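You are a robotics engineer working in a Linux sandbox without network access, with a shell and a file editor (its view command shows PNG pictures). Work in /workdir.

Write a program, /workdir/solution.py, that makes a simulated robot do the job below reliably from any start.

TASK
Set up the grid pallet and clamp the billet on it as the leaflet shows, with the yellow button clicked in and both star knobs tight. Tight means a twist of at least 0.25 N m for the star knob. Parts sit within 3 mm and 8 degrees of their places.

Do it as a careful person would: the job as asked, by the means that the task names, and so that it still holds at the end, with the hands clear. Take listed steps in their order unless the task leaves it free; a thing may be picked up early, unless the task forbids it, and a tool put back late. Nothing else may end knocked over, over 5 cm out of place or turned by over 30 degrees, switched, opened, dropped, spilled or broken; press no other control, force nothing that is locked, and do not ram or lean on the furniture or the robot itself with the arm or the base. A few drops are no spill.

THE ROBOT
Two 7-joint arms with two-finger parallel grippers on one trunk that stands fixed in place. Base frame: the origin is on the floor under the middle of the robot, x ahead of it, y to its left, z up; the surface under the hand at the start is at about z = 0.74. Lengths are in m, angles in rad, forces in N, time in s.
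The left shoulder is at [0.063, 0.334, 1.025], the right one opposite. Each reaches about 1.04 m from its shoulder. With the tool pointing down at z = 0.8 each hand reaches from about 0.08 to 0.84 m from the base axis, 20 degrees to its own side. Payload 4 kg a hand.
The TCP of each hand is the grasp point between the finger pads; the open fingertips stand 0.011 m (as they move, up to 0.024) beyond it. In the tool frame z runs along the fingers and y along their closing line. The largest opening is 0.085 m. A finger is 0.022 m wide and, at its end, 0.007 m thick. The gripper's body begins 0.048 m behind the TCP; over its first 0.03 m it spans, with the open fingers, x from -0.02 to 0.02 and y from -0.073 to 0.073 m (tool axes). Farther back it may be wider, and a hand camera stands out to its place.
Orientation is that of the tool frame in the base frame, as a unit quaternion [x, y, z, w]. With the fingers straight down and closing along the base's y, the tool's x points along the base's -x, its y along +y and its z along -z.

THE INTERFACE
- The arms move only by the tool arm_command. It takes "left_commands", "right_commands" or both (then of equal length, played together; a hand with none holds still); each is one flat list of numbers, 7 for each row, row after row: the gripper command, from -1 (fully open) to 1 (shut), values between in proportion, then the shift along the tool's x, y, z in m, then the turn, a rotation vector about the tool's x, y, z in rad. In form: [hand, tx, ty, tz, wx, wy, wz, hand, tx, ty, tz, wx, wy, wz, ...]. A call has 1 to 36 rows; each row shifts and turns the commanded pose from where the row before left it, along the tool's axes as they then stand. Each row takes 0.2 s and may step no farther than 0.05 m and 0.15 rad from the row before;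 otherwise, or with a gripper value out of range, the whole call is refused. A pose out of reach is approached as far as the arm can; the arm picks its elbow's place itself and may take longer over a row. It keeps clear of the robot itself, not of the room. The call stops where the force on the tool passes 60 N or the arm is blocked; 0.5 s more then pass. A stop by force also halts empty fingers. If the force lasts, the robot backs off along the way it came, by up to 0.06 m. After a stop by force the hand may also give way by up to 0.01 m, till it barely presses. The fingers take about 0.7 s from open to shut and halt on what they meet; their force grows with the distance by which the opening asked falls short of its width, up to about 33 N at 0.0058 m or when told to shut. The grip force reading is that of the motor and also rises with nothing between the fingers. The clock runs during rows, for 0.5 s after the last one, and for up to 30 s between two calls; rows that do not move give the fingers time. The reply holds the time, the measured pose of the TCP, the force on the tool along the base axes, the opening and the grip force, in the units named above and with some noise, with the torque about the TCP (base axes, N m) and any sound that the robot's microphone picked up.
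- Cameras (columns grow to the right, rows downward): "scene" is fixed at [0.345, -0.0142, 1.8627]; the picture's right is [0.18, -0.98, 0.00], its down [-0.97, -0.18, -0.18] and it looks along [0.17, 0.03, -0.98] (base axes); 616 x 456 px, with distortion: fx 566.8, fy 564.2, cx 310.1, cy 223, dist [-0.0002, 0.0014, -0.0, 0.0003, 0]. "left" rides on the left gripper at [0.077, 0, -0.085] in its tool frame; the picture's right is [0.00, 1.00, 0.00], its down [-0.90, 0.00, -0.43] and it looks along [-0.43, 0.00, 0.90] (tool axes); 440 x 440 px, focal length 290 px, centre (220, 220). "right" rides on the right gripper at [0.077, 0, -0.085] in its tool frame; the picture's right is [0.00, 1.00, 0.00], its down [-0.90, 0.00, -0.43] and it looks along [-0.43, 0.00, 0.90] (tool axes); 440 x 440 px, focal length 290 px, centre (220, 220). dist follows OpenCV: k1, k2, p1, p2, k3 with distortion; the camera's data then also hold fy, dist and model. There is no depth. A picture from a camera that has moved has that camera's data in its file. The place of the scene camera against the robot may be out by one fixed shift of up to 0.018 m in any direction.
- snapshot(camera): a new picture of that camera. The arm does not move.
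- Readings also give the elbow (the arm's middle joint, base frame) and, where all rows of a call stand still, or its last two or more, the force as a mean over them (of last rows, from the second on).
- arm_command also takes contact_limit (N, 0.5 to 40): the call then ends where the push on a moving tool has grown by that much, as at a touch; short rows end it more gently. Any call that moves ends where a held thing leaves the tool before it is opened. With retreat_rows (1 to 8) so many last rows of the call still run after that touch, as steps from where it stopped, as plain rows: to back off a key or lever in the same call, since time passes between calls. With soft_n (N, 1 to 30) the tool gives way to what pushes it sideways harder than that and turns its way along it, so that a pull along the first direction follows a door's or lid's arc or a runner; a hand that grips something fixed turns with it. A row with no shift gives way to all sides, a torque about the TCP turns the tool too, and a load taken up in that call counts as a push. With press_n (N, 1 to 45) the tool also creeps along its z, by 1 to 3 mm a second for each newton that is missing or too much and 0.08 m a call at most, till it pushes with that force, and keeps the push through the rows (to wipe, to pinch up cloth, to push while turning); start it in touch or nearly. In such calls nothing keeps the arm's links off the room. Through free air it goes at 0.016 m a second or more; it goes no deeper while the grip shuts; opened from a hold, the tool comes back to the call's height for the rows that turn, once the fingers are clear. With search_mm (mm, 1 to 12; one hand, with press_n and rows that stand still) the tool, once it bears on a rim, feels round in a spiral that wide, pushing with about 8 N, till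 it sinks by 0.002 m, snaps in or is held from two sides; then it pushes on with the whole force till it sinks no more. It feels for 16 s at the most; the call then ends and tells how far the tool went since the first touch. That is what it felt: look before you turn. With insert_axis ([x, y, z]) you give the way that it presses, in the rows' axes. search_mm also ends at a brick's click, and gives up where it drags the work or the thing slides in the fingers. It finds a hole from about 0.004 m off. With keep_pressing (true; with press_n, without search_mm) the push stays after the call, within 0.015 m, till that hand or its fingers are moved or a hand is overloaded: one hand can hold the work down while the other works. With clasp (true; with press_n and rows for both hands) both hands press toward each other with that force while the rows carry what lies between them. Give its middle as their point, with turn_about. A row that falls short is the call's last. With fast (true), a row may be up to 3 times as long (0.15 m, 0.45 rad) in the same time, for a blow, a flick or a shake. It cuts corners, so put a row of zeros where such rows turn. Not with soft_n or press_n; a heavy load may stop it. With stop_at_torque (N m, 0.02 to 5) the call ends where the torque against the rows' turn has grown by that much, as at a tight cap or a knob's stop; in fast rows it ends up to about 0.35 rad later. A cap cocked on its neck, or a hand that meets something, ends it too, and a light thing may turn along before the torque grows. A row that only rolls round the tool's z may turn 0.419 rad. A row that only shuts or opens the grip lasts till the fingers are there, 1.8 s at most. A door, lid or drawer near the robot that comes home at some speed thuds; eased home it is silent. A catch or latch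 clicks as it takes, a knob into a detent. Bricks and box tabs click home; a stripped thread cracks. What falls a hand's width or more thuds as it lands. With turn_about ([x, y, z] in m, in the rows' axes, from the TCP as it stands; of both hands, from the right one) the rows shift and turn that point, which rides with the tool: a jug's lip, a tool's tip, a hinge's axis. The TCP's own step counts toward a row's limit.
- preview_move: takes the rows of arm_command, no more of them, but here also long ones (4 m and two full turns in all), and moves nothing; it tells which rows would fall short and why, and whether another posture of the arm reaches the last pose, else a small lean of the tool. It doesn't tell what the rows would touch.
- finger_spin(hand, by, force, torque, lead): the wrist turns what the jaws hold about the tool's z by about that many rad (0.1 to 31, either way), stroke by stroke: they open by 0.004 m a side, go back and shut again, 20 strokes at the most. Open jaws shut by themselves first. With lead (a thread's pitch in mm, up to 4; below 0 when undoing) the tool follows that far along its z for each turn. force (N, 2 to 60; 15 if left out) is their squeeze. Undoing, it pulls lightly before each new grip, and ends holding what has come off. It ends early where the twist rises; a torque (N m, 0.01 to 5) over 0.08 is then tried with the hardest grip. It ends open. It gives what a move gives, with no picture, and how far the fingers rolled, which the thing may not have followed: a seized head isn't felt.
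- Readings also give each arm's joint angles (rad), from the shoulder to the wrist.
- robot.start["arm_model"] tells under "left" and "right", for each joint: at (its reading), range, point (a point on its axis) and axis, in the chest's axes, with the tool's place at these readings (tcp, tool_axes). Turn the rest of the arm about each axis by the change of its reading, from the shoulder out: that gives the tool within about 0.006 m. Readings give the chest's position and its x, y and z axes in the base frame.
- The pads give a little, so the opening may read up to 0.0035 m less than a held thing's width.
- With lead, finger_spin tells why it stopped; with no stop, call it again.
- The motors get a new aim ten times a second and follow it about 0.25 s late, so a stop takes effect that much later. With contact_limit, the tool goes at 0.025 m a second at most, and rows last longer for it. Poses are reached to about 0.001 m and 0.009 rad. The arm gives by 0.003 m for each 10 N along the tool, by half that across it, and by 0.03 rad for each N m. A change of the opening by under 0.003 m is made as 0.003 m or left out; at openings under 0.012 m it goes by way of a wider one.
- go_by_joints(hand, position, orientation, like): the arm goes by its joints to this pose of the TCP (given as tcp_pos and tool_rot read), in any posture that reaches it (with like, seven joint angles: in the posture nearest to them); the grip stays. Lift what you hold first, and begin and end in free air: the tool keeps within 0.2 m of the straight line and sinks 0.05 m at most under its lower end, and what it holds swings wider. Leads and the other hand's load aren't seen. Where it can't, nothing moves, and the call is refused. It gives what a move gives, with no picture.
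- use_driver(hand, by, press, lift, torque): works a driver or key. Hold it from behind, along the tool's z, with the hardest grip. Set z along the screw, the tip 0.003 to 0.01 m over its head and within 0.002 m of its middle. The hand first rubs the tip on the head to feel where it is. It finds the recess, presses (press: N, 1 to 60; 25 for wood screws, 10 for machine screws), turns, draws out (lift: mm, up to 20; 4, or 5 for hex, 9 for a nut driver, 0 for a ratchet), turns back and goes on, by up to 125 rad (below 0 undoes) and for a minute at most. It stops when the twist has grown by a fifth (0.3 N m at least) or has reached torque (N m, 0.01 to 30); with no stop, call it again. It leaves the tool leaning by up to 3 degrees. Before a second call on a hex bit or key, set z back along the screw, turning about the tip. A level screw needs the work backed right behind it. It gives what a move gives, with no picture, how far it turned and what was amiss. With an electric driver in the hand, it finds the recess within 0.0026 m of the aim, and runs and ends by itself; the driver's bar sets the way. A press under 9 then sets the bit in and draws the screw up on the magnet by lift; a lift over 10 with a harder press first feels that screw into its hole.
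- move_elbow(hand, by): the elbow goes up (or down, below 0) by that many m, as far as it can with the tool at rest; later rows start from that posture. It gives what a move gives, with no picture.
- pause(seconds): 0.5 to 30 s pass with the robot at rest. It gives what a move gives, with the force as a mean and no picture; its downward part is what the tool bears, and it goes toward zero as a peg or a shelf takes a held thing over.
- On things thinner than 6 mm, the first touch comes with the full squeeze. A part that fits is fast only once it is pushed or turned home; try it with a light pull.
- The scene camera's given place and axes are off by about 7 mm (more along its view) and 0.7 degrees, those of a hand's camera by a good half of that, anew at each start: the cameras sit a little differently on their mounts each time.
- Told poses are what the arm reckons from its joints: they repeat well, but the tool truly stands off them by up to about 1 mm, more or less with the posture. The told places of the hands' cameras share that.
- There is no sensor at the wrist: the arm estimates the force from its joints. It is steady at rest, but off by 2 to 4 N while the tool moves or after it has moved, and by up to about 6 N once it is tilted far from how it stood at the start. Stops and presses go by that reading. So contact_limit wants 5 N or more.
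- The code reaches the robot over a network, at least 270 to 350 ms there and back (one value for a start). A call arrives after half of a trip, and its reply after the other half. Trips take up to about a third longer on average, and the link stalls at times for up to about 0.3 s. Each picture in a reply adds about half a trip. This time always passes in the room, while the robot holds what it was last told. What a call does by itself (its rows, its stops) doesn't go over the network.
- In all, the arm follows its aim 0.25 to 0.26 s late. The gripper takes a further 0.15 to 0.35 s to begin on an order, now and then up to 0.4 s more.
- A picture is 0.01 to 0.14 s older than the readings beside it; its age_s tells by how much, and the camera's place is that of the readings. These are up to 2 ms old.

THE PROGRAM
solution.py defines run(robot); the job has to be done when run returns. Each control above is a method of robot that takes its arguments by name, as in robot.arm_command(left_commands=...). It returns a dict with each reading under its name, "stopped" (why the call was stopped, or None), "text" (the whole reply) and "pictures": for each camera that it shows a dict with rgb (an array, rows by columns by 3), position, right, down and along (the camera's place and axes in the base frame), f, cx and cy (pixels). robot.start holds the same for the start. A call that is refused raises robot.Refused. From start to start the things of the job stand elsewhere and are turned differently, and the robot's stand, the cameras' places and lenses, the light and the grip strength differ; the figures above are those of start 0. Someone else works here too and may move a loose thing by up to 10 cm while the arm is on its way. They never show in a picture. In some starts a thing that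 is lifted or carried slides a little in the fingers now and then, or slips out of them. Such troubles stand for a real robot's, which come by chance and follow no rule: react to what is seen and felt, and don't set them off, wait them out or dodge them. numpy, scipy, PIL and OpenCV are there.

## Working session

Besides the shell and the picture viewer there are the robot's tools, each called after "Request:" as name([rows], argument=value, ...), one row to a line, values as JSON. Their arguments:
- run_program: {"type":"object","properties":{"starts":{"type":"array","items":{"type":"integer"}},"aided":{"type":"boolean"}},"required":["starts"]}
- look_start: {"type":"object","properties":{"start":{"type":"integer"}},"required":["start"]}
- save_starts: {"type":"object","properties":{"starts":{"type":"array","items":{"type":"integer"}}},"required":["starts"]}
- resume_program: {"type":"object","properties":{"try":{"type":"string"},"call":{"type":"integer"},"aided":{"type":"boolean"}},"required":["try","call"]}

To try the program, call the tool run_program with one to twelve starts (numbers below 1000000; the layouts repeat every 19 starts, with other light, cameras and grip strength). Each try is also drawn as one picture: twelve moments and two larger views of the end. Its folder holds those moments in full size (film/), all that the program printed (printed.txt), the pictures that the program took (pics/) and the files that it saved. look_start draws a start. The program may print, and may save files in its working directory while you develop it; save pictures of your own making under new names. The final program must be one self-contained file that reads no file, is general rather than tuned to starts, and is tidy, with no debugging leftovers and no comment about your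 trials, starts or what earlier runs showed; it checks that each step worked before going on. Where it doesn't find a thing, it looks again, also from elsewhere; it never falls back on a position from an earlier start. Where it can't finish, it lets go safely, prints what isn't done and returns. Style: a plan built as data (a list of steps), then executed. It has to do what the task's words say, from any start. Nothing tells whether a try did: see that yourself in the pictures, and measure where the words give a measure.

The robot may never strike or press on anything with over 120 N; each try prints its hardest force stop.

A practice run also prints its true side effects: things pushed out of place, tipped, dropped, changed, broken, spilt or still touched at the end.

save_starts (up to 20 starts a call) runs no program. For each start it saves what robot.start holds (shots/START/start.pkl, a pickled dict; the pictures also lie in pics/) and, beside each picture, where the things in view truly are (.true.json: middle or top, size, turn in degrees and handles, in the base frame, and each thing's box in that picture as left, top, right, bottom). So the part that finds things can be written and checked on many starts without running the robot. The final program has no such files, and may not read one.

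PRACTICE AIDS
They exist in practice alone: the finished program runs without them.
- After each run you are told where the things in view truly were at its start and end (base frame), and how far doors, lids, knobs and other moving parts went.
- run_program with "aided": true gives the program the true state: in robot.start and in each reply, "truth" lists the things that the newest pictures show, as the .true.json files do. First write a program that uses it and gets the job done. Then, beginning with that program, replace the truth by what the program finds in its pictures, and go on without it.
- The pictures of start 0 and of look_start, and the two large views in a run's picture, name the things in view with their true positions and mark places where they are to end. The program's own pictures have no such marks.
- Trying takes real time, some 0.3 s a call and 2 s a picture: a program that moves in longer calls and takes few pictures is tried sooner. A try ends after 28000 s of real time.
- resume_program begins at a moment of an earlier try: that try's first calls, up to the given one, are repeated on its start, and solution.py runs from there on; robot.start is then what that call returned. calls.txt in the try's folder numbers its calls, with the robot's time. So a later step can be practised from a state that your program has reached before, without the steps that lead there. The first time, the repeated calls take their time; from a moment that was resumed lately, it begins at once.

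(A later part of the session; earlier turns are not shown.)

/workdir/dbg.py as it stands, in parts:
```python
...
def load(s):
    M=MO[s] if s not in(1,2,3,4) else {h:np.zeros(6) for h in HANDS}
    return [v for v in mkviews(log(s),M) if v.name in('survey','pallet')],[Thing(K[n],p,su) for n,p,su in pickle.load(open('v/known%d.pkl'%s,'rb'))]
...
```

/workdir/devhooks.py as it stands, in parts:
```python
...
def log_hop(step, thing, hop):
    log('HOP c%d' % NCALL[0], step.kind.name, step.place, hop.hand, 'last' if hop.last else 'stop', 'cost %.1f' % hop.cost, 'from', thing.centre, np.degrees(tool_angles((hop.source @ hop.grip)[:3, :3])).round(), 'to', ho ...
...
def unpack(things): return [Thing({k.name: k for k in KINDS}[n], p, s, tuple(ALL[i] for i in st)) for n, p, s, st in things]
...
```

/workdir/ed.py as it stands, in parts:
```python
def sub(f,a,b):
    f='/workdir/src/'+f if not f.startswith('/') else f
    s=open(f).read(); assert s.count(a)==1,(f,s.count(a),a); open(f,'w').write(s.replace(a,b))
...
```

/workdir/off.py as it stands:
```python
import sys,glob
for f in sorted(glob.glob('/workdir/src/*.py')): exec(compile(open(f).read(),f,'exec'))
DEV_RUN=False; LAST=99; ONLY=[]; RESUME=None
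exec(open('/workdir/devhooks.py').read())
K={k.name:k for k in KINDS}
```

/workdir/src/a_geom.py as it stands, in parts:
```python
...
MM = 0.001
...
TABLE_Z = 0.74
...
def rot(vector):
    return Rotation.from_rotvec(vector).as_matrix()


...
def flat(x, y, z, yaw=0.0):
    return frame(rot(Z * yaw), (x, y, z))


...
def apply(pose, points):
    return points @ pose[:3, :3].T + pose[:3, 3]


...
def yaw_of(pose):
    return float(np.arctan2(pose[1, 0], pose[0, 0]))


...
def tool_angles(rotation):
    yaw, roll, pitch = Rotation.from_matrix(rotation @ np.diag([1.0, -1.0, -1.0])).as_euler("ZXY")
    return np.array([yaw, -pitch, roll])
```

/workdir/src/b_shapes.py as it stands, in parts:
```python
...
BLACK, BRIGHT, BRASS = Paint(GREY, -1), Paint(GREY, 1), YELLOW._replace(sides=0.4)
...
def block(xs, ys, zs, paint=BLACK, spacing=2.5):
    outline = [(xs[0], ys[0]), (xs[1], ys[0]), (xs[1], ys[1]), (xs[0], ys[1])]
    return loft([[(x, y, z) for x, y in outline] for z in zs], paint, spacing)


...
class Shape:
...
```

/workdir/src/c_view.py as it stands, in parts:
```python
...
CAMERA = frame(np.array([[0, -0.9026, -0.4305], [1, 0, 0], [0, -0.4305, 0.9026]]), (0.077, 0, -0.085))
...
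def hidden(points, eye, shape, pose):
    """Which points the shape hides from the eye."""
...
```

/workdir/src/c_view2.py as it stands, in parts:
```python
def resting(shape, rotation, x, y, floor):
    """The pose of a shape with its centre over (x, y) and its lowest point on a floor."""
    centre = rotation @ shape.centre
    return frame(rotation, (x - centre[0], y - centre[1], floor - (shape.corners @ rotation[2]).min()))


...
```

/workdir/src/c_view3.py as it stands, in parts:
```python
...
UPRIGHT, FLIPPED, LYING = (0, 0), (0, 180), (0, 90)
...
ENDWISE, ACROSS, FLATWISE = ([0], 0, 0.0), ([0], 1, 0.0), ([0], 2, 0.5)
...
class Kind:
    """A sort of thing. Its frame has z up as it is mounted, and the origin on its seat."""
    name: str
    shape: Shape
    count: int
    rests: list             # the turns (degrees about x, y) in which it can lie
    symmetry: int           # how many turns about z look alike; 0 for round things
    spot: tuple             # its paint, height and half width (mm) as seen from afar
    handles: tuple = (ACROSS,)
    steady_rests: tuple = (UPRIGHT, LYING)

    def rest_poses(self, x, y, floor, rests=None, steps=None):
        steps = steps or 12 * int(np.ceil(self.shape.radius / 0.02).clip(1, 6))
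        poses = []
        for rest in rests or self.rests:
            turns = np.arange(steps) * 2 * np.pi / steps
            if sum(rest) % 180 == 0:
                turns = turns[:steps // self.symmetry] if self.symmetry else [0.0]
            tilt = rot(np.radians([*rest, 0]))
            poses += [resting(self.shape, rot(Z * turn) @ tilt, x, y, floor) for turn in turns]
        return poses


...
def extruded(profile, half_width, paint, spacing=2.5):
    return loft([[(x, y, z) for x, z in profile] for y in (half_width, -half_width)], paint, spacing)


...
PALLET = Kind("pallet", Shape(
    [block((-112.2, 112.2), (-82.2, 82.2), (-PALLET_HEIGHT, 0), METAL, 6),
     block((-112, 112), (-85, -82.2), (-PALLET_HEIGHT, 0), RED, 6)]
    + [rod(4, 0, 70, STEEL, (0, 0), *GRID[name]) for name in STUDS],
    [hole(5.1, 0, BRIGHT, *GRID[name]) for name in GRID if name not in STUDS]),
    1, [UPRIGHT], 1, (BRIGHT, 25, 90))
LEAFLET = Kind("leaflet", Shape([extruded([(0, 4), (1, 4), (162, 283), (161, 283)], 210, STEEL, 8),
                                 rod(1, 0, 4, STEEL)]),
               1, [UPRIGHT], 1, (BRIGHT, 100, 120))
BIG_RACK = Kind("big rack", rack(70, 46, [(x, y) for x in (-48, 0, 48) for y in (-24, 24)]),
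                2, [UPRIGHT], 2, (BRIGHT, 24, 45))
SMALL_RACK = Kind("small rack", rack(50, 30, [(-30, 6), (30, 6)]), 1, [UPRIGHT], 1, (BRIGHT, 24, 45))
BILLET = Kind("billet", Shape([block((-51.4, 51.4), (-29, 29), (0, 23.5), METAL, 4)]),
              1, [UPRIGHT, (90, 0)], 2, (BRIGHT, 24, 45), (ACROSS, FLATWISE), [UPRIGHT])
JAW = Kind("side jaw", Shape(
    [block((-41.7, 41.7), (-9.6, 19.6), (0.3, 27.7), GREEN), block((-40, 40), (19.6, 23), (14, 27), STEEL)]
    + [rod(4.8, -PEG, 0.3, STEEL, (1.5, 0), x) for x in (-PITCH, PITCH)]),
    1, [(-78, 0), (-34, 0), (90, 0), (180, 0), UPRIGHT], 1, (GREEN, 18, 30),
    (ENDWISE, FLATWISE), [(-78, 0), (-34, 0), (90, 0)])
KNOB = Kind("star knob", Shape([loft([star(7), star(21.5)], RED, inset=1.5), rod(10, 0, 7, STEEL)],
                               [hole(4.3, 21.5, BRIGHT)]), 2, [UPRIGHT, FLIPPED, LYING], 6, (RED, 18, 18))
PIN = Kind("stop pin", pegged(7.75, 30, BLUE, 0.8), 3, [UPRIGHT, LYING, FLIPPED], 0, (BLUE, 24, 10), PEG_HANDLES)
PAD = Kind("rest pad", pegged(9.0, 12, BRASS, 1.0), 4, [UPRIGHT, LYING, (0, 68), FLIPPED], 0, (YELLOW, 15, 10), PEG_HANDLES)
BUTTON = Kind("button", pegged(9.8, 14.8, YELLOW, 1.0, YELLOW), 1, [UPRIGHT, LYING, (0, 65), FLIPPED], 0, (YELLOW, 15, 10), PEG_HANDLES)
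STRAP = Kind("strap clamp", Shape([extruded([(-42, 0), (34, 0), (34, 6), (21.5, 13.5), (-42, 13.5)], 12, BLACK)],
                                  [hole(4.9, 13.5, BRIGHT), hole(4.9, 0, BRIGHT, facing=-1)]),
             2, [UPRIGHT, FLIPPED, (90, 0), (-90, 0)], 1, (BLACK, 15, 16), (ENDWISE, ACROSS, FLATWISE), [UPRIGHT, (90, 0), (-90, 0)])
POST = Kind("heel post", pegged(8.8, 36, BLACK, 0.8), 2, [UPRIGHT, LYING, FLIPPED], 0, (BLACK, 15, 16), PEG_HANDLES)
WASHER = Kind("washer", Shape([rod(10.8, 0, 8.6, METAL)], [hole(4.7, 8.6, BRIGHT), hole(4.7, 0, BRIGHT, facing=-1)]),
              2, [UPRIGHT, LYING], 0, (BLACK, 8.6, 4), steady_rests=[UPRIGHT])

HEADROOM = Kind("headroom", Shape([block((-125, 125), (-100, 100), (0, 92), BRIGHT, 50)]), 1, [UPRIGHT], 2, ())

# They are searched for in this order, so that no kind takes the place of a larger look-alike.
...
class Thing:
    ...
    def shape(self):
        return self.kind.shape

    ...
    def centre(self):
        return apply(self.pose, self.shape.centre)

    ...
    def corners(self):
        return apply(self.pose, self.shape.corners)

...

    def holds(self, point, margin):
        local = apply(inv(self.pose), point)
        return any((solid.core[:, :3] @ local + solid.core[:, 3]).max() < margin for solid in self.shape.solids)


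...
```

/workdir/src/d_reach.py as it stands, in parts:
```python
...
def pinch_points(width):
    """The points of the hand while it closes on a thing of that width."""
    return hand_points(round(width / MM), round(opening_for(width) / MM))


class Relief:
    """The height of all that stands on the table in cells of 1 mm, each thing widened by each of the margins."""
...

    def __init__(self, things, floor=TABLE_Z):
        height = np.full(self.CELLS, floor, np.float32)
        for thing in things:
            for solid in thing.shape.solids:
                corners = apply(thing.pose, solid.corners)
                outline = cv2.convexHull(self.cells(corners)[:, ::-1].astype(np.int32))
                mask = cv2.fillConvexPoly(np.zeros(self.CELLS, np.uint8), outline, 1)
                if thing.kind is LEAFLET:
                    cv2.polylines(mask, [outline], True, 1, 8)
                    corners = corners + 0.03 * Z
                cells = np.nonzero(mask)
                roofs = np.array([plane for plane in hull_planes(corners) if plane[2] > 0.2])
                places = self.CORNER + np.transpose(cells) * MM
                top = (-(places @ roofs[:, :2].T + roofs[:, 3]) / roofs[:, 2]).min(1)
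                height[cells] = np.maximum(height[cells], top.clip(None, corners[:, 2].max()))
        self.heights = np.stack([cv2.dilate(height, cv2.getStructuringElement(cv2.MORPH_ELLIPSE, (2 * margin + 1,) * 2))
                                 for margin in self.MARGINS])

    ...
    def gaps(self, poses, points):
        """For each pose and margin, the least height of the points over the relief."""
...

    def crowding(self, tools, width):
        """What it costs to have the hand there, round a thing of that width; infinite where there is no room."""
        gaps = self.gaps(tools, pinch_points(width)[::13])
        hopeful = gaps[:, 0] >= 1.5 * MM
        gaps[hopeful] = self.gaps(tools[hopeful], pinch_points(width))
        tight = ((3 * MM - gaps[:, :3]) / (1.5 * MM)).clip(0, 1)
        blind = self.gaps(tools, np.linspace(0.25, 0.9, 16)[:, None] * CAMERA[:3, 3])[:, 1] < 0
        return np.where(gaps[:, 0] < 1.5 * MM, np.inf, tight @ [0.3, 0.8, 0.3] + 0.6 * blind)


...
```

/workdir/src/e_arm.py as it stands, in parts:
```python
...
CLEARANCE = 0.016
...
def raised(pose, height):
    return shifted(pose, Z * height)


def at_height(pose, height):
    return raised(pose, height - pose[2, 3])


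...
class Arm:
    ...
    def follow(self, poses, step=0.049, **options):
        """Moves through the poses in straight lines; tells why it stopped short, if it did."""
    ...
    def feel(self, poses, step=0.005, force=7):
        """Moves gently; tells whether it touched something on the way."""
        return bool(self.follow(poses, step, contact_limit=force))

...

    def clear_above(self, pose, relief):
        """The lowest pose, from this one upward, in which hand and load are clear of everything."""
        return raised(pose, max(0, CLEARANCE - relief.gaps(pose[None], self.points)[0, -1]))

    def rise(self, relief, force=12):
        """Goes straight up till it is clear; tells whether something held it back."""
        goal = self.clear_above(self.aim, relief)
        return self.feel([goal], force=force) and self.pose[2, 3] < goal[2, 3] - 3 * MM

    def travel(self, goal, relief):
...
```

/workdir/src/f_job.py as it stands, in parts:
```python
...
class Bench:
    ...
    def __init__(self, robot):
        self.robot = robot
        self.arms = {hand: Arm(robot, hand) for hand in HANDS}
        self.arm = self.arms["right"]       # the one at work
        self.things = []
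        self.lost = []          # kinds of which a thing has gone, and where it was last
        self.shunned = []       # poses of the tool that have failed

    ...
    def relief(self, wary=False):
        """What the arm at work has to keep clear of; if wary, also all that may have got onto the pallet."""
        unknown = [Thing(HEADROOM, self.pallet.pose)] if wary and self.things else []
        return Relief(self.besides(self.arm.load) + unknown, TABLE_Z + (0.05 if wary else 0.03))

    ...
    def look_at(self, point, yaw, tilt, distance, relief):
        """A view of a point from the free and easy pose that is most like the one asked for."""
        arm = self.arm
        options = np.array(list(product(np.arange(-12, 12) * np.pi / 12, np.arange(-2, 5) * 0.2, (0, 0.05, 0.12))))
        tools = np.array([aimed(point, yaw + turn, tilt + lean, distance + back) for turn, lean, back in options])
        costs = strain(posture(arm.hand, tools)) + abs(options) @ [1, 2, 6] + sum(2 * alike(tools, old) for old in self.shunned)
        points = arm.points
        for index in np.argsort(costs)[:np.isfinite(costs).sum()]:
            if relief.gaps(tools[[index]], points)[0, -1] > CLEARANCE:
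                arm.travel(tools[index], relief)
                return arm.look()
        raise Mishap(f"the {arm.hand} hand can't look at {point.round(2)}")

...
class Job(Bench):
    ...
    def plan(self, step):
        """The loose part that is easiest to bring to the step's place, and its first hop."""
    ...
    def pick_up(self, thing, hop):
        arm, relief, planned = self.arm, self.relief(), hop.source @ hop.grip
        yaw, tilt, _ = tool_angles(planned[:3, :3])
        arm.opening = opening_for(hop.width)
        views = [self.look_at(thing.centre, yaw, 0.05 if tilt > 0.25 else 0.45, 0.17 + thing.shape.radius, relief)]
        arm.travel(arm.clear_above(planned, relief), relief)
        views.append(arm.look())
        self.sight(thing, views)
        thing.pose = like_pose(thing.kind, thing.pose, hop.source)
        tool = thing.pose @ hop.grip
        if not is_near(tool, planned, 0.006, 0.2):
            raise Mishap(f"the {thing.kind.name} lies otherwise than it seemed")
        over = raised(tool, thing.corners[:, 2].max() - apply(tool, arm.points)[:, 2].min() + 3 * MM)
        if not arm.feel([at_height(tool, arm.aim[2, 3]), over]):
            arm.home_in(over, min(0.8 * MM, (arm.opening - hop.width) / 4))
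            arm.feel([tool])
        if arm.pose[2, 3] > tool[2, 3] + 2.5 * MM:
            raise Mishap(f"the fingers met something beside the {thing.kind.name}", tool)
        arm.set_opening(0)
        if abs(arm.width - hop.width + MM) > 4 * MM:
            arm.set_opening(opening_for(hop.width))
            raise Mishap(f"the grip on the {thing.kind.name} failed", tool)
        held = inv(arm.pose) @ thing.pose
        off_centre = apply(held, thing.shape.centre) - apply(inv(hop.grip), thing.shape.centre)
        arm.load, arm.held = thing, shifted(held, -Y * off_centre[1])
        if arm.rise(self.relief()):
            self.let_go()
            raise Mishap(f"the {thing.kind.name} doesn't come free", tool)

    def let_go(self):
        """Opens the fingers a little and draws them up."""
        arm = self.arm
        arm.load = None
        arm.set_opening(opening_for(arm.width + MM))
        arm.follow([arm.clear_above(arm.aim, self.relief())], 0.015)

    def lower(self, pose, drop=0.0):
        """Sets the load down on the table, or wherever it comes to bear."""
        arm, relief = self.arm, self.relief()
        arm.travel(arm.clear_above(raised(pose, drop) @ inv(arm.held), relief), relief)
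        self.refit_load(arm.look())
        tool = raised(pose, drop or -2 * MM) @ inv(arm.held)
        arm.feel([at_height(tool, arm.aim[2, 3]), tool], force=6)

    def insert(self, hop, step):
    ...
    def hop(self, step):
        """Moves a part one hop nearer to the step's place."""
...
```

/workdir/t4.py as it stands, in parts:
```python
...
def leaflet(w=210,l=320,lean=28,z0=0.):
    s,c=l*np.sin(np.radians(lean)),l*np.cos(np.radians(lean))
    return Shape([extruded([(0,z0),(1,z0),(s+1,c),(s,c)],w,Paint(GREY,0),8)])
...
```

```bash
cd /workdir && cat src/a_geom.py src/b_shapes.py; cat ed.py
```

```text
"""Sets up the grid pallet and clamps the billet on it, as the leaflet shows.

The hand cameras find the parts by fitting their shapes to the pictures. Each
step of PLAN is then done by one or more pick-and-place hops, which are checked
for reach and clearance beforehand and by a look afterwards.
"""
from collections import Counter
from contextlib import suppress
from dataclasses import dataclass
from functools import cache, cached_property, partial
from itertools import product
from typing import NamedTuple

import cv2
import numpy as np
from numpy.linalg import inv, norm
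from scipy.spatial import ConvexHull
from scipy.spatial.transform import Rotation

MM = 0.001
X, Y, Z = np.eye(3)
HANDS = ("left", "right")
TABLE_Z = 0.74


# ---------------------------------------------------------------- geometry

def unit(v):
    return v / np.maximum(norm(v, axis=-1, keepdims=True), 1e-12)


def wrap(angle):
    return (angle + np.pi) % (2 * np.pi) - np.pi


def rot(vector):
    return Rotation.from_rotvec(vector).as_matrix()


def rotvec(matrix):
    return Rotation.from_matrix(matrix).as_rotvec()


def angle_between(a, b):
    return float(np.arccos(np.clip(unit(a) @ unit(b), -1, 1)))


def turn_onto(a, b):
    """The least rotation that takes direction a to direction b."""
    axis = np.cross(a, b)
    if norm(axis) < 1e-9:
        axis = np.cross(a, Y if abs(a[1]) < 0.9 else X)
    return rot(unit(axis) * angle_between(a, b))


def frame(rotation=np.eye(3), position=(0, 0, 0)):
    pose = np.eye(4)
    pose[:3, :3], pose[:3, 3] = rotation, position
    return pose


def flat(x, y, z, yaw=0.0):
    return frame(rot(Z * yaw), (x, y, z))


def twist(v):
    return frame(rot(v[3:6]), v[:3])


def apply(pose, points):
    return points @ pose[:3, :3].T + pose[:3, 3]


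def shifted(pose, shift):
    return frame(pose[:3, :3], pose[:3, 3] + shift)


def yaw_of(pose):
    return float(np.arctan2(pose[1, 0], pose[0, 0]))


def tool_rotation(yaw, tilt, roll=0.0):
    """Yaw 0 has the camera on the far side; a positive tilt brings the camera on top."""
    return rot(Z * yaw) @ rot(X * roll) @ rot(-Y * tilt) @ np.diag([1.0, -1.0, -1.0])


def tool_angles(rotation):
    yaw, roll, pitch = Rotation.from_matrix(rotation @ np.diag([1.0, -1.0, -1.0])).as_euler("ZXY")
    return np.array([yaw, -pitch, roll])




# ---------------------------------------------------------------- shapes (in mm)

GREY = 0


class Paint(NamedTuple):
    channel: int            # the picture's channel that shows it
    sign: int               # of that channel's step from outside to inside; 0 for either
    exactness: float = 1.0  # of its edges: glints make them vague
    sides: float = 1.0      # how well the edges show that don't bound a top face


BLUE, GREEN, RED, YELLOW = (Paint(channel, 1) for channel in range(1, 5))
BLACK, BRIGHT, BRASS = Paint(GREY, -1), Paint(GREY, 1), YELLOW._replace(sides=0.4)
METAL, STEEL = Paint(GREY, 0, sides=0.1), Paint(GREY, 0, exactness=0.2)


def hull_planes(points):
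    planes = ConvexHull(points).equations
    return planes[np.unique(planes[:, :3].round(3), axis=0, return_index=True)[1]]


def edge_samples(starts, ends, faces_a, faces_b, paint, spacing):
    """Rows of: point, tangent, the normals of the two faces, length, paint."""
    starts, ends, faces_a, faces_b = (np.reshape(a, (-1, 3)) for a in (starts, ends, faces_a, faces_b))
    lengths = norm(ends - starts, axis=1)
    counts = np.ceil(lengths / (spacing * MM)).astype(int)
    edge = np.repeat(np.arange(len(counts)), counts)
    along = np.concatenate([(np.arange(n) + 0.5) / n for n in counts])[:, None]
    span = (ends - starts)[edge]
    return np.c_[starts[edge] + along * span, unit(span), faces_a[edge], faces_b[edge],
                 (lengths / counts)[edge], np.tile(paint, (len(edge), 1))]


@dataclass
class Solid:
    """A piece of a shape: its edges for the cameras, and a convex core that hides things."""
    edges: np.ndarray
    corners: np.ndarray
    core: np.ndarray


def loft(rings, paint, spacing=2.5, inset=0.4):
    """The solid through a stack of outlines, which run anticlockwise round the stack's axis."""
    rings = np.asarray(rings, float) * MM
    ahead = np.roll(rings, -1, axis=1)
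    sides = unit(np.cross(ahead[1:] - rings[:-1], rings[1:] - ahead[:-1]))
    cap = np.broadcast_to(unit(np.cross(rings[0], ahead[0]).sum(0)), (1, *rings.shape[1:]))
    faces = np.concatenate([-cap, sides, cap])
    edges = np.r_[edge_samples(rings, ahead, faces[:-1], faces[1:], paint, spacing),
                  edge_samples(rings[:-1], rings[1:], np.roll(sides, 1, axis=1), sides, paint, spacing)]
    corners = rings.reshape(-1, 3)
    return Solid(edges, corners, hull_planes(corners) + [0, 0, 0, inset * MM])


def circle(radius, z, x=0.0, y=0.0, count=24):
    angles = np.arange(count) * 2 * np.pi / count
    radius = radius / np.cos(np.pi / count) ** 0.7
    return np.c_[x + radius * np.cos(angles), y + radius * np.sin(angles), np.full(count, z)]


def rod(radius, low, high, paint, chamfers=(0, 0), x=0.0, y=0.0):
    profile = {low + chamfers[0]: radius, high - chamfers[1]: radius,
               low: radius - chamfers[0], high: radius - chamfers[1]}
    return loft([circle(profile[z], z, x, y) for z in sorted(profile)], paint)


def block(xs, ys, zs, paint=BLACK, spacing=2.5):
    outline = [(xs[0], ys[0]), (xs[1], ys[0]), (xs[1], ys[1]), (xs[0], ys[1])]
    return loft([[(x, y, z) for x, y in outline] for z in zs], paint, spacing)


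def hole(radius, z, paint, x=0.0, y=0.0, facing=1, count=12):
    """The rim of a hole in a level face, as edge samples."""
    rim = circle(radius * np.cos(np.pi / count) ** -0.3, z, x, y, count) * MM
    ahead = np.roll(rim, -1, axis=0)
    inward = unit(rim.mean(0) - (rim + ahead) / 2)
    return edge_samples(rim, ahead, facing * Z + 0 * rim, 0.01 * inward - facing * Z, paint, 10)


class Shape:
    def __init__(self, solids, holes=()):
        self.solids = solids
        self.edges = np.concatenate([solid.edges for solid in solids] + list(holes))
        self.corners = np.concatenate([solid.corners for solid in solids] or [self.edges[:, :3]])
        self.centre = (self.corners.min(0) + self.corners.max(0)) / 2
        self.radius = norm(self.corners - self.centre, axis=1).max()
def sub(f,a,b):
    f='/workdir/src/'+f if not f.startswith('/') else f
    s=open(f).read(); assert s.count(a)==1,(f,s.count(a),a); open(f,'w').write(s.replace(a,b))
def cut(f,a,b,new):
    f='/workdir/src/'+f if not f.startswith('/') else f
    s=open(f).read(); i=s.index(a); j=s.index(b,i+1) if b else len(s); open(f,'w').write(s[:i]+new+s[j:])
```

```bash
cd /workdir && cat src/c_view.py
```

```text
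# ---------------------------------------------------------------- pictures

CAMERA = frame(np.array([[0, -0.9026, -0.4305], [1, 0, 0], [0, -0.4305, 0.9026]]), (0.077, 0, -0.085))


class View:
    """A picture of a hand's camera, with the camera's place on the tool and the opening of the fingers."""

    def __init__(self, picture, lens, mount, opening=None):
        axes = np.array([picture["right"], picture["down"], picture["along"]]).T
        self.told = frame(Rotation.from_matrix(axes).as_matrix(), picture["position"])
        self.tool = self.told @ inv(frame(CAMERA[:3, :3], lens))
        self.picture, self.lens, self.mount, self.opening = picture, lens, mount, opening
        self.focal, self.centre = picture["f"], np.array([picture["cx"], picture["cy"]]) - 0.5
        self.size = len(picture["rgb"])

    @cached_property
    def layers(self):
        """Brightness and the depth of each colour, one below the other; what the gripper hides is blank."""
        rgb = cv2.GaussianBlur(self.picture["rgb"].astype(np.float32), (0, 0), 0.6) + 1
        blank = np.ones(rgb.shape[:2], np.uint8)
        blank[1:-1, 1:-1] = 0
        for corners in () if self.opening is None else gripper(self.opening)[:PIECES_IN_VIEW]:
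            self.cover(blank, apply(self.tool, corners))
        seen = rgb[blank == 0]
        r, g, b = np.moveaxis(rgb / np.median(seen / seen.mean(1, keepdims=True), axis=0), 2, 0)
        layers = np.stack([(r + g + b) / 3, b - np.maximum(r, g), g - np.maximum(r, b),
                           r - g - abs(g - b), np.minimum(r, g) - b]).clip(0)
        layers /= np.median(layers[GREY][blank == 0])
        layers[:, blank > 0] = np.nan
        return layers.reshape(-1, rgb.shape[1])

    @property
    def camera(self):
        return self.told @ twist(self.mount)

    def pixels(self, local):
        return local[..., :2] / np.maximum(local[..., 2:], 0.01) * self.focal + self.centre

    def cover(self, mask, corners):
        outline = cv2.convexHull(self.pixels(apply(inv(self.camera), corners)).astype(np.int32))
        cv2.fillConvexPoly(mask, outline, 1)
        cv2.polylines(mask, [outline], True, 1, 4)

    def sample(self, channel, pixels):
        pixels = pixels.astype(np.float32).clip(0, self.size - 1)
        rows = pixels[..., 1] + np.float32(self.size) * np.asarray(channel, np.float32)
        return cv2.remap(self.layers, pixels[..., 0], rows, cv2.INTER_LINEAR)

    def shows(self, point):
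        return bool(np.isfinite(self.sample(GREY, self.pixels(apply(inv(self.camera), point))[None, None])))


def hidden(points, eye, shape, pose):
    """Which points the shape hides from the eye."""
    points, eye = apply(inv(pose), points), apply(inv(pose), eye)
    result = np.zeros(len(points), bool)
    for solid in shape.solids:
        near = points @ solid.core[:, :3].T + solid.core[:, 3]
        far = solid.core[:, :3] @ eye + solid.core[:, 3]
        crossing = near / (near - far + 1e-12)
        enter = np.where(near > far, crossing, 0).max(1)
        leave = np.where(near > far, 1, crossing).min(1)
        result |= np.maximum(enter, 0) < leave
    return result


class Contour:
    """The edges of a shape that a view should show, in the camera's axes and as pixels."""

    def __init__(self, view, shape, pose, others=(), most=2000):
        camera = view.camera
        eye = apply(inv(pose), camera[:3, 3])
        edges = shape.edges
        rays = eye - edges[:, :3]
        front_a, front_b = (edges[:, 6:9] * rays).sum(1) > 0, (edges[:, 9:12] * rays).sum(1) > 0
        crease = front_a & front_b & ((edges[:, 6:9] * edges[:, 9:12]).sum(1) < 0.75)
        index = np.flatnonzero((front_a != front_b) | crease)
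        stride = 1 + len(index) // most
        index = index[::stride]
        points = apply(pose, edges[index, :3])
        clear = ~hidden(points, camera[:3, 3], shape, pose)
        sight = unit(apply(pose, shape.centre) - camera[:3, 3])
        for other in others:
            offset = other.centre - camera[:3, 3]
            if norm(offset - sight * (offset @ sight)) < other.shape.radius + 1.3 * shape.radius:
                clear &= ~hidden(points, camera[:3, 3], other.shape, other.pose)
        self.index = index[clear]
        edges, self.crease = edges[self.index], crease[self.index]
        relative = inv(camera) @ pose
        self.points = apply(relative, edges[:, :3])
        across = np.cross(unit(self.points), edges[:, 3:6] @ relative[:3, :3].T)
        outward = (edges[:, 6:9] + edges[:, 9:12]) @ relative[:3, :3].T
        self.across = unit(across) * np.sign((across * outward).sum(1, keepdims=True))
        self.pixels, self.normals = view.pixels(self.points), unit(self.across[:, :2])
        scale = view.focal / np.maximum(self.points[:, 2], 0.01)
        self.gain = scale / norm(self.across[:, :2], axis=1).clip(0.1)
        upper = np.maximum(edges[:, 6:9] @ pose[2, :3], edges[:, 9:12] @ pose[2, :3]) > 0.8
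        bend = 1 - (edges[:, 6:9] * edges[:, 9:12]).sum(1)
        salience = np.where(upper, 1, edges[:, 16]) * np.where(self.crease & (edges[:, 16] == 1), 0.4 * bend, 1)
        self.weights = stride * edges[:, 12] * norm(across, axis=1) * scale * salience
        self.exactness = edges[:, 15]
        self.channels = np.where(self.crease, GREY, edges[:, 13])[:, None]
        self.signs = np.where(self.crease, 0, edges[:, 14])[:, None]
        self.view = view

    def sample(self, pixels):
        return self.view.sample(GREY, pixels) + 0.3, self.view.sample(self.channels, pixels)

    def contrast(self, grey_in, paint_in, grey_out, paint_out):
        """The step in brightness or in depth of colour, counted in the sense that the paint asks for."""
        steps = np.where(self.channels == GREY, 2 * (grey_in - grey_out) / (grey_in + grey_out),
                         paint_in / grey_in - paint_out / grey_out)
        return np.where(self.signs == 0, abs(steps), (steps * self.signs).clip(0))

    def find_edges(self, reach):
        """For each sample the distance to the likeliest edge in pixels, and the trust in it."""
        offsets = np.arange(-np.ceil(reach) - 2, np.ceil(reach) + 2.1, 0.5)
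        grey, paint = self.sample(self.pixels[:, None] + self.normals[:, None] * offsets[:, None])
        wide = self.contrast(grey[:, :-8], paint[:, :-8], grey[:, 8:], paint[:, 8:])
        narrow = self.contrast(grey[:, 2:-6], paint[:, 2:-6], grey[:, 6:-2], paint[:, 6:-2])
        contrast = np.nan_to_num(np.where(self.channels == GREY, narrow, 0.7 * wide))
        slope = np.hypot(grey[:, 1:-5] - grey[:, 5:-1], (paint[:, 1:-5] - paint[:, 5:-1]) * (self.channels != GREY))
        before, here, after = slope[:, :-2], slope[:, 1:-1], slope[:, 2:]
        offsets = offsets[4:-4]
        peak = (here >= before) & (here > after)
        best = (peak * np.sqrt(contrast) * np.exp(-0.7 * (offsets / reach) ** 2)).argmax(1)
        before, here, after, peak, contrast = (a[np.arange(len(best)), best] for a in (before, here, after, peak, contrast))
        distance = offsets[best] + np.where(peak, 0.25 * (after - before) / (2 * here - before - after).clip(1e-6), 0)
        self.weights = self.weights * np.isfinite(wide[:, len(offsets) // 2])
        return distance, peak * contrast ** 2 / (contrast ** 2 + 0.07 ** 2)


SLIDE = np.diag([0.01, 0.01, 0.001, 0.002, 0.002, 0.3])
FREE = np.diag([0.01, 0.01, 0.005, 0.15, 0.15, 0.3])
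BEARINGS = np.array([[np.cos(angle), np.sin(angle)] for angle in np.arange(6) * np.pi / 6])
MOUNT_SPREAD = np.array([0.004, 0.004, 0.008, 0.01, 0.01, 0.01])
FINGER_WEIGHT = 20


@dataclass
class Match:
    pose: np.ndarray
    support: float          # the share of the expected edges that the pictures show, the worst bearing counting half
    evidence: float         # their length, less a part of that of all expected edges


def measure_edges(contour, reach):
    """For each sample the distance to its edge, the trust in that edge, and its weight in a fit."""
    distance, trust = contour.find_edges(reach)
    spread = 1.8 + 30 * (0.25 * MM * contour.gain) ** 2
    return distance, trust, contour.weights * contour.exactness * trust / spread / (1 + (2.5 * distance / reach) ** 2)


def fit(shape, pose, views, freedom=SLIDE, reaches=(4, 3, 2, 1.5), others=(), mount=None, fingers=None):
    """Moves a shape onto its edges in the views.

    The rows of freedom are the likely shifts and turns about its centre. A camera's mount is fitted along,
    and is then also held by a view of the fingers.
    """
    centre, start = apply(pose, shape.centre), pose
    count = len(freedom)
    state = np.r_[np.zeros(count), [] if mount is None else mount / MOUNT_SPREAD]
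    for reach in reaches:
        normal, gradient = np.eye(len(state)), -state
        found, total = np.zeros(len(BEARINGS)), np.full(len(BEARINGS), 8.0)
        contours = [Contour(view, shape, pose, others) for view in views]
        for contour in contours + ([Contour(fingers, FINGER_PADS, fingers.tool)] if fingers else []):
            if not len(contour.index):
                continue
            distance, trust, weights = measure_edges(contour, reach)
            camera = contour.view.camera
            across = contour.across @ camera[:3, :3].T
            slopes = np.c_[across, np.cross(apply(camera, contour.points) - centre, across)] @ freedom.T
            if contour.view is fingers:
                slopes, weights = 0 * slopes, FINGER_WEIGHT * weights
            if mount is not None:
                slopes = np.c_[slopes, -np.c_[contour.across, np.cross(contour.points, contour.across)] * MOUNT_SPREAD]
            slopes *= contour.gain[:, None]
            normal += slopes.T @ (slopes * weights[:, None])
            gradient = gradient + slopes.T @ (weights * distance)
            slack = (0.7 + 0.4 * MM * contour.gain) / contour.exactness ** 0.3
            shares = contour.weights[:, None] * (unit(across[:, :2]) @ BEARINGS.T) ** 2
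            found += (trust * np.exp(-0.5 * (distance / slack) ** 2)) @ shares
            total += shares.sum(0)
        state = state + np.linalg.solve(normal, gradient)
        move = state[:count] @ freedom
        pose = frame(rot(move[3:]), centre + move[:3]) @ shifted(start, -centre)
        if mount is not None:
            mount[:] = state[count:] * MOUNT_SPREAD
    support = (found.sum() / total.sum() + (found / total).min()) / 2
    return Match(pose, support, (support - 0.45) * total.mean())


def view_of_fingers(views):
    """The mean of views with the fingers wide open: they stay sharp in it, and all else fades."""
    last = views[-1]
    rgb = np.mean([view.picture["rgb"] for view in views if view.opening > FULL_OPENING - MM], axis=0)
    return View({**last.picture, "rgb": rgb}, last.lens, last.mount)


def fit_mount(views):
    """Fits how a camera sits on its gripper to where its views show the fingers."""
    fingers, tries = view_of_fingers(views), []
    for shift in product((-0.005, 0, 0.005), (-0.005, 0, 0.005), (-0.008, 0, 0.008)):
        fingers.mount = np.r_[shift, 0, 0, 0]
        match = fit(FINGER_PADS, fingers.tool, [], SLIDE, (10, 7, 5, 3, 2, 1.5), mount=fingers.mount, fingers=fingers)
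        tries.append((match.support, fingers.mount))
    views[-1].mount[:] = max(tries, key=lambda entry: entry[0])[1]
```

```bash
cd /workdir && export OMP_NUM_THREADS=1 OPENBLAS_NUM_THREADS=1 && rm -rf src_old3 && cp -r src src_old3 && python3 - <<'E'
from ed import *
sub('c_view3.py','''    def holds(self, point, margin):
        local = apply(inv(self.pose), point)
        return any((solid.core[:, :3] @ local + solid.core[:, 3]).max() < margin for solid in self.shape.solids)
''','''    def holds(self, points, margin):
        """Whether any of the points lies in it, or within the margin of it."""
        local = apply(inv(self.pose), points)
        return any(((local @ solid.core[:, :3].T + solid.core[:, 3]).max(-1) < margin).any()
                   for solid in self.shape.solids)
''')
sub('c_view3.py','''HEADROOM = Kind("headroom", Shape([block((-125, 125), (-100, 100), (0, 92), BRIGHT, 50)]), 1, [UPRIGHT], 2, ())
''','''# The room that things on the pallet may take up, and the room under the leaning leaflet.
HEADROOM = Kind("headroom", Shape([block((-125, 125), (-100, 100), (0, 92), BRIGHT, 50)]))
NOOK = Kind("nook", Shape([extruded([(0, 0), (162, 0), (162, 283)], 210, BRIGHT, 50)]))
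''')
sub('c_view3.py','''    count: int
    rests: list             # the turns (degrees about x, y) in which it can lie
    symmetry: int           # how many turns about z look alike; 0 for round things
    spot: tuple             # its paint, height and half width (mm) as seen from afar
''','''    count: int = 1
    rests: tuple = ()       # the turns (degrees about x, y) in which it can lie
    symmetry: int = 1       # how many turns about z look alike; 0 for round things
    spot: tuple = ()        # its paint, height and half width (mm) as seen from afar
''')
sub('d_reach.py','''    def __init__(self, things, floor=TABLE_Z):
        height''','''    def __init__(self, things, floor=TABLE_Z):
        self.things, self.floor = things, floor
        self.leaflet = next((thing for thing in things if thing.kind is LEAFLET), None)
        height''')
sub('d_reach.py','''    def crowding(self, tools, width):
        """What it costs to have the hand there, round a thing of that width; infinite where there is no room."""
''','''    def overhangs(self, points, margin):
        """Whether the leaflet hangs over any of the points."""
        return bool(self.leaflet) and Thing(NOOK, self.leaflet.pose).holds(points, margin)

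    def crowding(self, tools, width):
        """What it costs to have the hand there, round a thing of that width; infinite where there is no room."""
        if self.overhangs(tools[:, :3, 3], 0.02):
            beneath = Relief([thing for thing in self.things if thing is not self.leaflet], self.floor + 3 * MM)
            costs = beneath.crowding(tools, width)
            way_in = np.concatenate([pinch_points(width)[::3] - Z * back for back in np.arange(0, 0.12, 0.015)])
            for index in np.flatnonzero(np.isfinite(costs)):
                near, hit = (self.leaflet.holds(apply(tools[index], way_in), margin) for margin in (12 * MM, 6 * MM))
                costs[index] += np.inf if hit else near
            return costs
''')
sub('e_arm.py','''    def clear_above(self, pose, relief):
        """The lowest pose, from this one upward, in which hand and load are clear of everything."""
        return raised(pose, max(0, CLEARANCE - relief.gaps(pose[None], self.points)[0, -1]))

    def rise(self, relief, force=12):
        """Goes straight up till it is clear; tells whether something held it back."""
        goal = self.clear_above(self.aim, relief)
        return self.feel([goal], force=force) and self.pose[2, 3] < goal[2, 3] - 3 * MM
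''','''    def backed_out(self, pose, relief):
        """The pose itself or, if the leaflet hangs over it, one so far back along the fingers that it doesn't."""
        points = self.points
        for margin in (3 * MM, *[25 * MM] * 20):
            if not relief.overhangs(apply(pose, points), margin):
                break
            pose = pose @ flat(0, 0, -0.01)
        return pose

    def clear_above(self, pose, relief):
        """The lowest pose over this one in which hand and load are clear of everything."""
        pose = self.backed_out(pose, relief)
        return raised(pose, max(0, CLEARANCE - relief.gaps(pose[None], self.points)[0, -1]))

    def way_down(self, pose, relief):
        """The poses that lead down to one that the hand is clear above."""
        entry = self.backed_out(pose, relief)
        return [at_height(entry, self.aim[2, 3]), entry] + [pose] * (entry is not pose)

    def way_up(self, relief):
        """The poses that lead up till the hand is clear."""
        outside = self.backed_out(self.aim, relief)
        return [outside] * (outside is not self.aim) + [self.clear_above(outside, relief)]

    def rise(self, relief, force=12):
        """Goes up gently till it is clear; tells whether something held it back."""
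        way = self.way_up(relief)
        return self.feel(way, force=force) and self.pose[2, 3] < way[-1][2, 3] - 3 * MM
''')
sub('f_job.py','''        points = arm.points
        for index in np.argsort(costs)[:np.isfinite(costs).sum()]:
            if relief.gaps(tools[[index]], points)[0, -1] > CLEARANCE:
''','''        points, leaflet, around = arm.points, relief.leaflet, point + 0.012 * np.array([X, -X, Y, -Y])
        for index in np.argsort(costs)[:np.isfinite(costs).sum()]:
            screened = leaflet and hidden(around, (tools[index] @ CAMERA)[:3, 3], leaflet.shape, leaflet.pose).sum() > 1
            if not screened and relief.gaps(tools[[index]], points)[0, -1] > CLEARANCE:
''')
sub('f_job.py','''        over = raised(tool, thing.corners[:, 2].max() - apply(tool, arm.points)[:, 2].min() + 3 * MM)
        if not arm.feel([at_height(tool, arm.aim[2, 3]), over]):
''','''        way = arm.way_down(tool, relief)
        depth = thing.corners[:, 2].max() - apply(tool, arm.points)[:, 2].min() + 3 * MM
        over = raised(tool, depth) if len(way) == 2 else tool @ flat(0, 0, -0.025)
        if not arm.feel(way[:-1] + [over]):
''')
sub('f_job.py','''        arm.follow([arm.clear_above(arm.aim, self.relief())], 0.015)
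''','''        arm.follow(arm.way_up(self.relief()), 0.015)
''')
sub('f_job.py','''        tool = raised(pose, drop or -2 * MM) @ inv(arm.held)
        arm.feel([at_height(tool, arm.aim[2, 3]), tool], force=6)
''','''        arm.feel(arm.way_down(raised(pose, drop or -2 * MM) @ inv(arm.held), relief), force=6)
''')
sub('c_view3.py','(ENDWISE, FLATWISE), [(-78, 0), (-34, 0), (90, 0)])','(ENDWISE, FLATWISE), [(-78, 0), (-34, 0), (90, 0), (180, 0), UPRIGHT])')
E
cat > pl.py <<'E'
from off import *
def sim(things,only=None,verb=False):
    job=Job.__new__(Job); job.things=things; job.shunned=[]; job.lost=[]
    out=[]
    for step in job.pending:
        if step.action!='mount': continue
        if only and step.kind not in only:
            t=[t for t in things if t.kind is step.kind and not t.steps]
            if t: t[0].pose=things[0].pose@step.seat; t[0].steps=(step,)
            continue
        o=step.kind.name.split()[-1]+step.place[:2]+':'; T=time.time()
        for i in range(6):
            try: thing,hop=job.plan(step)
            except Mishap as m: o+='FAIL'; break
            if verb: log_hop(step,thing,hop)
            if i==0: o+='%.0f'%hop.cost
            o+=hop.hand[0]+'%.0f/%.0f'%tuple(np.degrees(tool_angles((p@hop.grip)[:3,:3])[1]) for p in (hop.source,hop.target))
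            o+='d' if hop.drop else ''
            thing.pose=hop.target
            if step.kind is JAW and not hop.last and hop.target[2,2]>.95:
                thing.pose=resting(JAW.shape,hop.target[:3,:3]@rot(X*np.radians(-34)),*thing.centre[:2],TABLE_Z)
            if hop.last: thing.steps=(step,); break
        if i or 'FAIL' in o or hop.cost>4.6 and step.kind is not WASHER: out.append(o+'(%.0fs)'%(time.time()-T))
        if 'FAIL' in o: break
    return out
if __name__=='__main__':
    for s in [a for a in sys.argv[1:] if a!='v']:
        print(s,*sim(unpack(pickle.load(open(s,'rb'))['things']),verb='v' in sys.argv))
E
python3 - <<'E'
from pl import *
print(sim(unpack(pickle.load(open('runs/020_start4/state13.pkl','rb'))['things']),[JAW],True))
th=unpack(pickle.load(open('runs/020_start3/state03f.pkl','rb'))['things'])
th.append(Thing(PAD,resting(PAD.shape,rot(X*np.pi),0.76,0.148,0.743)))
print(sim(th,[PAD],True))
E
```

```text
HOP c0 side jaw C1 and E1 right stop cost 9.6 from [ 0.594 -0.467  0.756] [  2. -30.  -0.] to [ 0.583 -0.054  0.751] [-60.  60.   0.] w84
HOP c0 side jaw C1 and E1 right last cost 3.7 from [ 0.58  -0.048  0.754] [-60.  34.   0.] to [ 0.715 -0.196  0.764] [24. -0. -0.] w84
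['jawC1:10r-30/60r34/-0(5s)']
HOP c0 rest pad E2 left stop cost 20.8 from [0.76  0.148 0.754] [-90.  60.  -0.] to [ 0.435 -0.192  0.749] [180. -30.   0.] w19
HOP c0 rest pad E2 right stop cost 10.1 from [ 0.436 -0.192  0.749] [  0. -40.   0.] to [0.596 0.064 0.751] [-40.  50.   0.] w19
HOP c0 rest pad E2 left last cost 4.1 from [0.596 0.064 0.752] [-40.  -0.   0.] to [ 0.488 -0.024  0.764] [41.  0.  0.] w19
['padE2:21l60/-30dr-40/50l-0/0(12s)']
```

```bash
cd /workdir && export OMP_NUM_THREADS=1 OPENBLAS_NUM_THREADS=1 && python3 - <<'E'
import json,glob,numpy as np
rows=[]
for s in range(19):
    d=json.load(open(f'shots/{s}/pics/000_scene.true.json')); d=d if isinstance(d,list) else d['things']
    P=[t for t in d if 'pallet' in t['name']]
    if not P: print(s,'no pallet'); continue
    p=np.array(P[0]['centre'][:2])
    c=np.array([t['centre'][:2] for t in d])
    print(s,p,P[0]['yaw'],'rel x',(c-p).min(0).round(2),(c-p).max(0).round(2),'abs',c.min(0),c.max(0),[(t['name'].split()[-1],t['tilt'],t['foot_top_z'][0]) for t in d if t['tilt']>3 and 'jaw' not in t['name'] or t['foot_top_z'][0]>0.741])
E
```

```text
0 [0.57  0.009] -105.0 rel x [-0.21 -0.43] [0.15 0.43] abs [ 0.363 -0.419] [0.719 0.435] [('post', 90, 0.736)]
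1 [ 0.501 -0.069] -90.0 rel x [-0.19 -0.34] [0.17 0.39] abs [ 0.309 -0.407] [0.671 0.322] [('pad', 0, 0.749)]
2 [ 0.569 -0.073] -92.0 rel x [-0.23 -0.32] [0.24 0.46] abs [ 0.339 -0.397] [0.811 0.384] []
3 [ 0.5   -0.064] 151.0 rel x [-0.25 -0.46] [0.26 0.45] abs [ 0.251 -0.527] [0.76  0.382] [('pad', 180, 0.743)]
4 [ 0.663 -0.22 ] 114.0 rel x [-0.26 -0.35] [0.07 0.49] abs [ 0.403 -0.573] [0.736 0.269] []
5 [ 0.463 -0.078] 95.0 rel x [-0.22 -0.45] [0.18 0.4 ] abs [ 0.241 -0.524] [0.641 0.317] [('post', 90, 0.738)]
6 [ 0.482 -0.086] -96.0 rel x [-0.18 -0.4 ] [0.21 0.44] abs [ 0.302 -0.482] [0.693 0.355] [('pad', 180, 0.74)]
7 [ 0.584 -0.011] -92.0 rel x [-0.18 -0.37] [0.16 0.49] abs [ 0.403 -0.378] [0.74  0.475] []
8 [0.576 0.021] -93.0 rel x [-0.24 -0.38] [0.26 0.44] abs [ 0.338 -0.355] [0.838 0.466] []
9 [ 0.624 -0.157] -94.0 rel x [-0.24 -0.37] [0.13 0.39] abs [ 0.387 -0.526] [0.75 0.23] []
10 [ 0.507 -0.07 ] -94.0 rel x [-0.2  -0.37] [0.15 0.44] abs [ 0.31  -0.442] [0.658 0.366] []
11 [0.528 0.02 ] -90.0 rel x [-0.21 -0.22] [0.17 0.44] abs [ 0.322 -0.203] [0.695 0.46 ] [('pad', 68, 0.732), ('post', 90, 0.736)]
12 [ 0.601 -0.121] -89.0 rel x [-0.18 -0.41] [0.18 0.4 ] abs [ 0.419 -0.531] [0.778 0.281] []
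13 [ 0.562 -0.052] -95.0 rel x [-0.2  -0.41] [0.16 0.35] abs [ 0.361 -0.458] [0.722 0.299] []
14 [ 0.586 -0.162] -85.0 rel x [-0.26 -0.38] [0.12 0.46] abs [ 0.328 -0.539] [0.704 0.301] []
15 [ 0.648 -0.155] -84.0 rel x [-0.25 -0.39] [0.17 0.44] abs [ 0.401 -0.545] [0.823 0.285] [('pad', 0, 0.751)]
16 [ 0.545 -0.135] -92.0 rel x [-0.25 -0.41] [0.14 0.38] abs [ 0.299 -0.548] [0.69  0.243] []
17 [ 0.671 -0.089] 74.0 rel x [-0.28 -0.35] [0.14 0.44] abs [ 0.395 -0.439] [0.813 0.353] []
18 [ 0.629 -0.03 ] -90.0 rel x [-0.23 -0.31] [0.14 0.38] abs [ 0.401 -0.343] [0.767 0.35 ] []
```

```bash
cd /workdir && export OMP_NUM_THREADS=1 OPENBLAS_NUM_THREADS=1 && cat > mc.py <<'E'
from pl import *
def foot(t):
    c=t.corners[:,:2]
    return cv2.convexHull((c*1000).astype(np.float32))
def gap_ok(t,things,gap):
    a=foot(t)
    for o in things:
        b=foot(o)
        if cv2.intersectConvexConvex(a,b)[0]>0: return False
        if min(-cv2.pointPolygonTest(b,tuple(map(float,p[0])),True) for p in a)<gap or min(-cv2.pointPolygonTest(a,tuple(map(float,p[0])),True) for p in b)<gap: return False
    return True
def layout(seed):
    r=np.random.default_rng(seed)
    p=np.array([r.uniform(.46,.68),r.uniform(-.22,.03)])
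    yaw=r.uniform(-np.pi,np.pi) if r.random()<.6 else np.radians(r.normal(-92,6))
    th=[Thing(PALLET,flat(*p,0.765,yaw))]
    def put(kind,f,gap):
        for _ in range(2000):
            t=Thing(kind,f())
            if gap_ok(t,th,gap): th.append(t); return
        raise SystemExit('no room')
    put(LEAFLET,lambda:flat(p[0]+r.uniform(.16,.24),p[1]+r.uniform(-.07,.07),.74,r.normal(0,.1)),20)
    for s in (-1,1): put(BIG_RACK,lambda:flat(p[0]+r.uniform(0,.07),p[1]+s*r.uniform(.23,.32),.74,np.pi/2),10)
    put(SMALL_RACK,lambda:flat(p[0]+r.uniform(-.16,-.1),p[1]-r.uniform(.25,.36),.74,np.pi/2+r.normal(0,.3)),10)
    W={JAW:[.6,.15,.15,.05,0],BILLET:[1,0],KNOB:[.8,.1,.1],PIN:[.6,.2,.2],PAD:[.6,.1,.15,.15],BUTTON:[.2,.6,.1,.1],STRAP:[.7,.1,.1,.1],POST:[.6,.25,.15],WASHER:[.9,.1]}
    for k,w in W.items():
        for i in range(k.count):
            rest=k.rests[r.choice(len(w),p=np.array(w)/sum(w))]
            def f():
                x,y=p+[r.uniform(-.26,.2),r.uniform(-.42,.46)]
                return resting(k.shape,rot(Z*r.uniform(0,7))@rot(np.radians([*rest,0])),max(x,.24),max(y,-.58),.74)
            put(k,f,12)
    return th
if __name__=='__main__':
    for seed in range(int(sys.argv[1]),int(sys.argv[2])):
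        th=layout(seed); T=time.time()
        o=sim(th)
        print(seed,'pal',th[0].centre[:2].round(2),round(np.degrees(yaw_of(th[0].pose))),'%.0fs'%(time.time()-T),*[x for x in o if 'FAIL' in x or x.count('/')>2],flush=True)
E
(timeout 560 python3 mc.py 0 30 > v/mc0.txt 2>&1 &); timeout 560 python3 mc.py 30 60 > v/mc1.txt 2>&1; cat v/mc0.txt v/mc1.txt
```

```text
0 pal [ 0.6  -0.15] -174 83s padC2:20r50/-40dr-40/50r-0/-0(20s) padE2:20r50/-40dr-40/50r-0/-0(13s)
1 pal [0.57 0.02] 162 41s padE2:19r50/-40dr-40/50l-0/-0(11s)
2 pal [ 0.52 -0.14] -107 46s washerF3:FAIL(2s)
3 pal [ 0.48 -0.16] -95 60s padE2:21l50/-40dr50/-40r-0/-0(15s)
4 pal [ 0.67 -0.09] -88 44s washerF3:FAIL(1s)
5 pal [ 0.64 -0.02] -77 86s padC2:16l0/-0l-40/50r-0/-0(20s) padE2:19r50/-40dl-40/50r-0/-0(14s)
6 pal [ 0.58 -0.14] -45 47s padE2:15l10/10l-40/50r-0/-0(12s) jawC1:13r0/0r-40/50r-24/10(7s) washerF3:FAIL(1s)
7 pal [0.6 0. ] -97 43s
8 pal [0.53 0.03] 104 39s washerF3:FAIL(2s)
9 pal [ 0.65 -0.15] -88 52s padC2:18r2/-20dl-40/50r-0/-0(17s) padE2:20r50/-40dl-40/50r-0/-0(9s)
10 pal [ 0.67 -0.17] -90 7s padE2:FAIL(2s)
30 pal [ 0.51 -0.11] 33 57s padE2:20r50/-40dr-40/50l-0/-0(14s) washerF3:FAIL(1s)
31 pal [ 0.66 -0.2 ] -98 63s padE2:18r12/-10l-40/50r-0/-0(11s) clampF3:17r20/20r-30/60r-0/-0(25s)
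32 pal [ 0.49 -0.08] -64 80s padE2:20r50/-40dr-40/50l-0/-0(14s)
33 pal [ 0.56 -0.08] -92 15s buttonG5:FAIL(3s)
34 pal [ 0.46 -0.  ] 54 38s jawC1:14l0/0l50/-40r4/-30(7s)
35 pal [ 0.53 -0.11] -88 50s clampF3:16r-0/-0r-30/60r-0/-0(25s)
36 pal [ 0.5  -0.12] -93 89s padE2:20l50/-40dl-40/50r-0/-0(14s)
37 pal [ 0.62 -0.05] 73 53s padC2:16l-0/-0l-40/50r-0/-0(14s) padE2:19l50/-40dl-40/50r-0/-0(10s)
38 pal [ 0.57 -0.16] -91 42s
39 pal [ 0.57 -0.09] -70 35s
```

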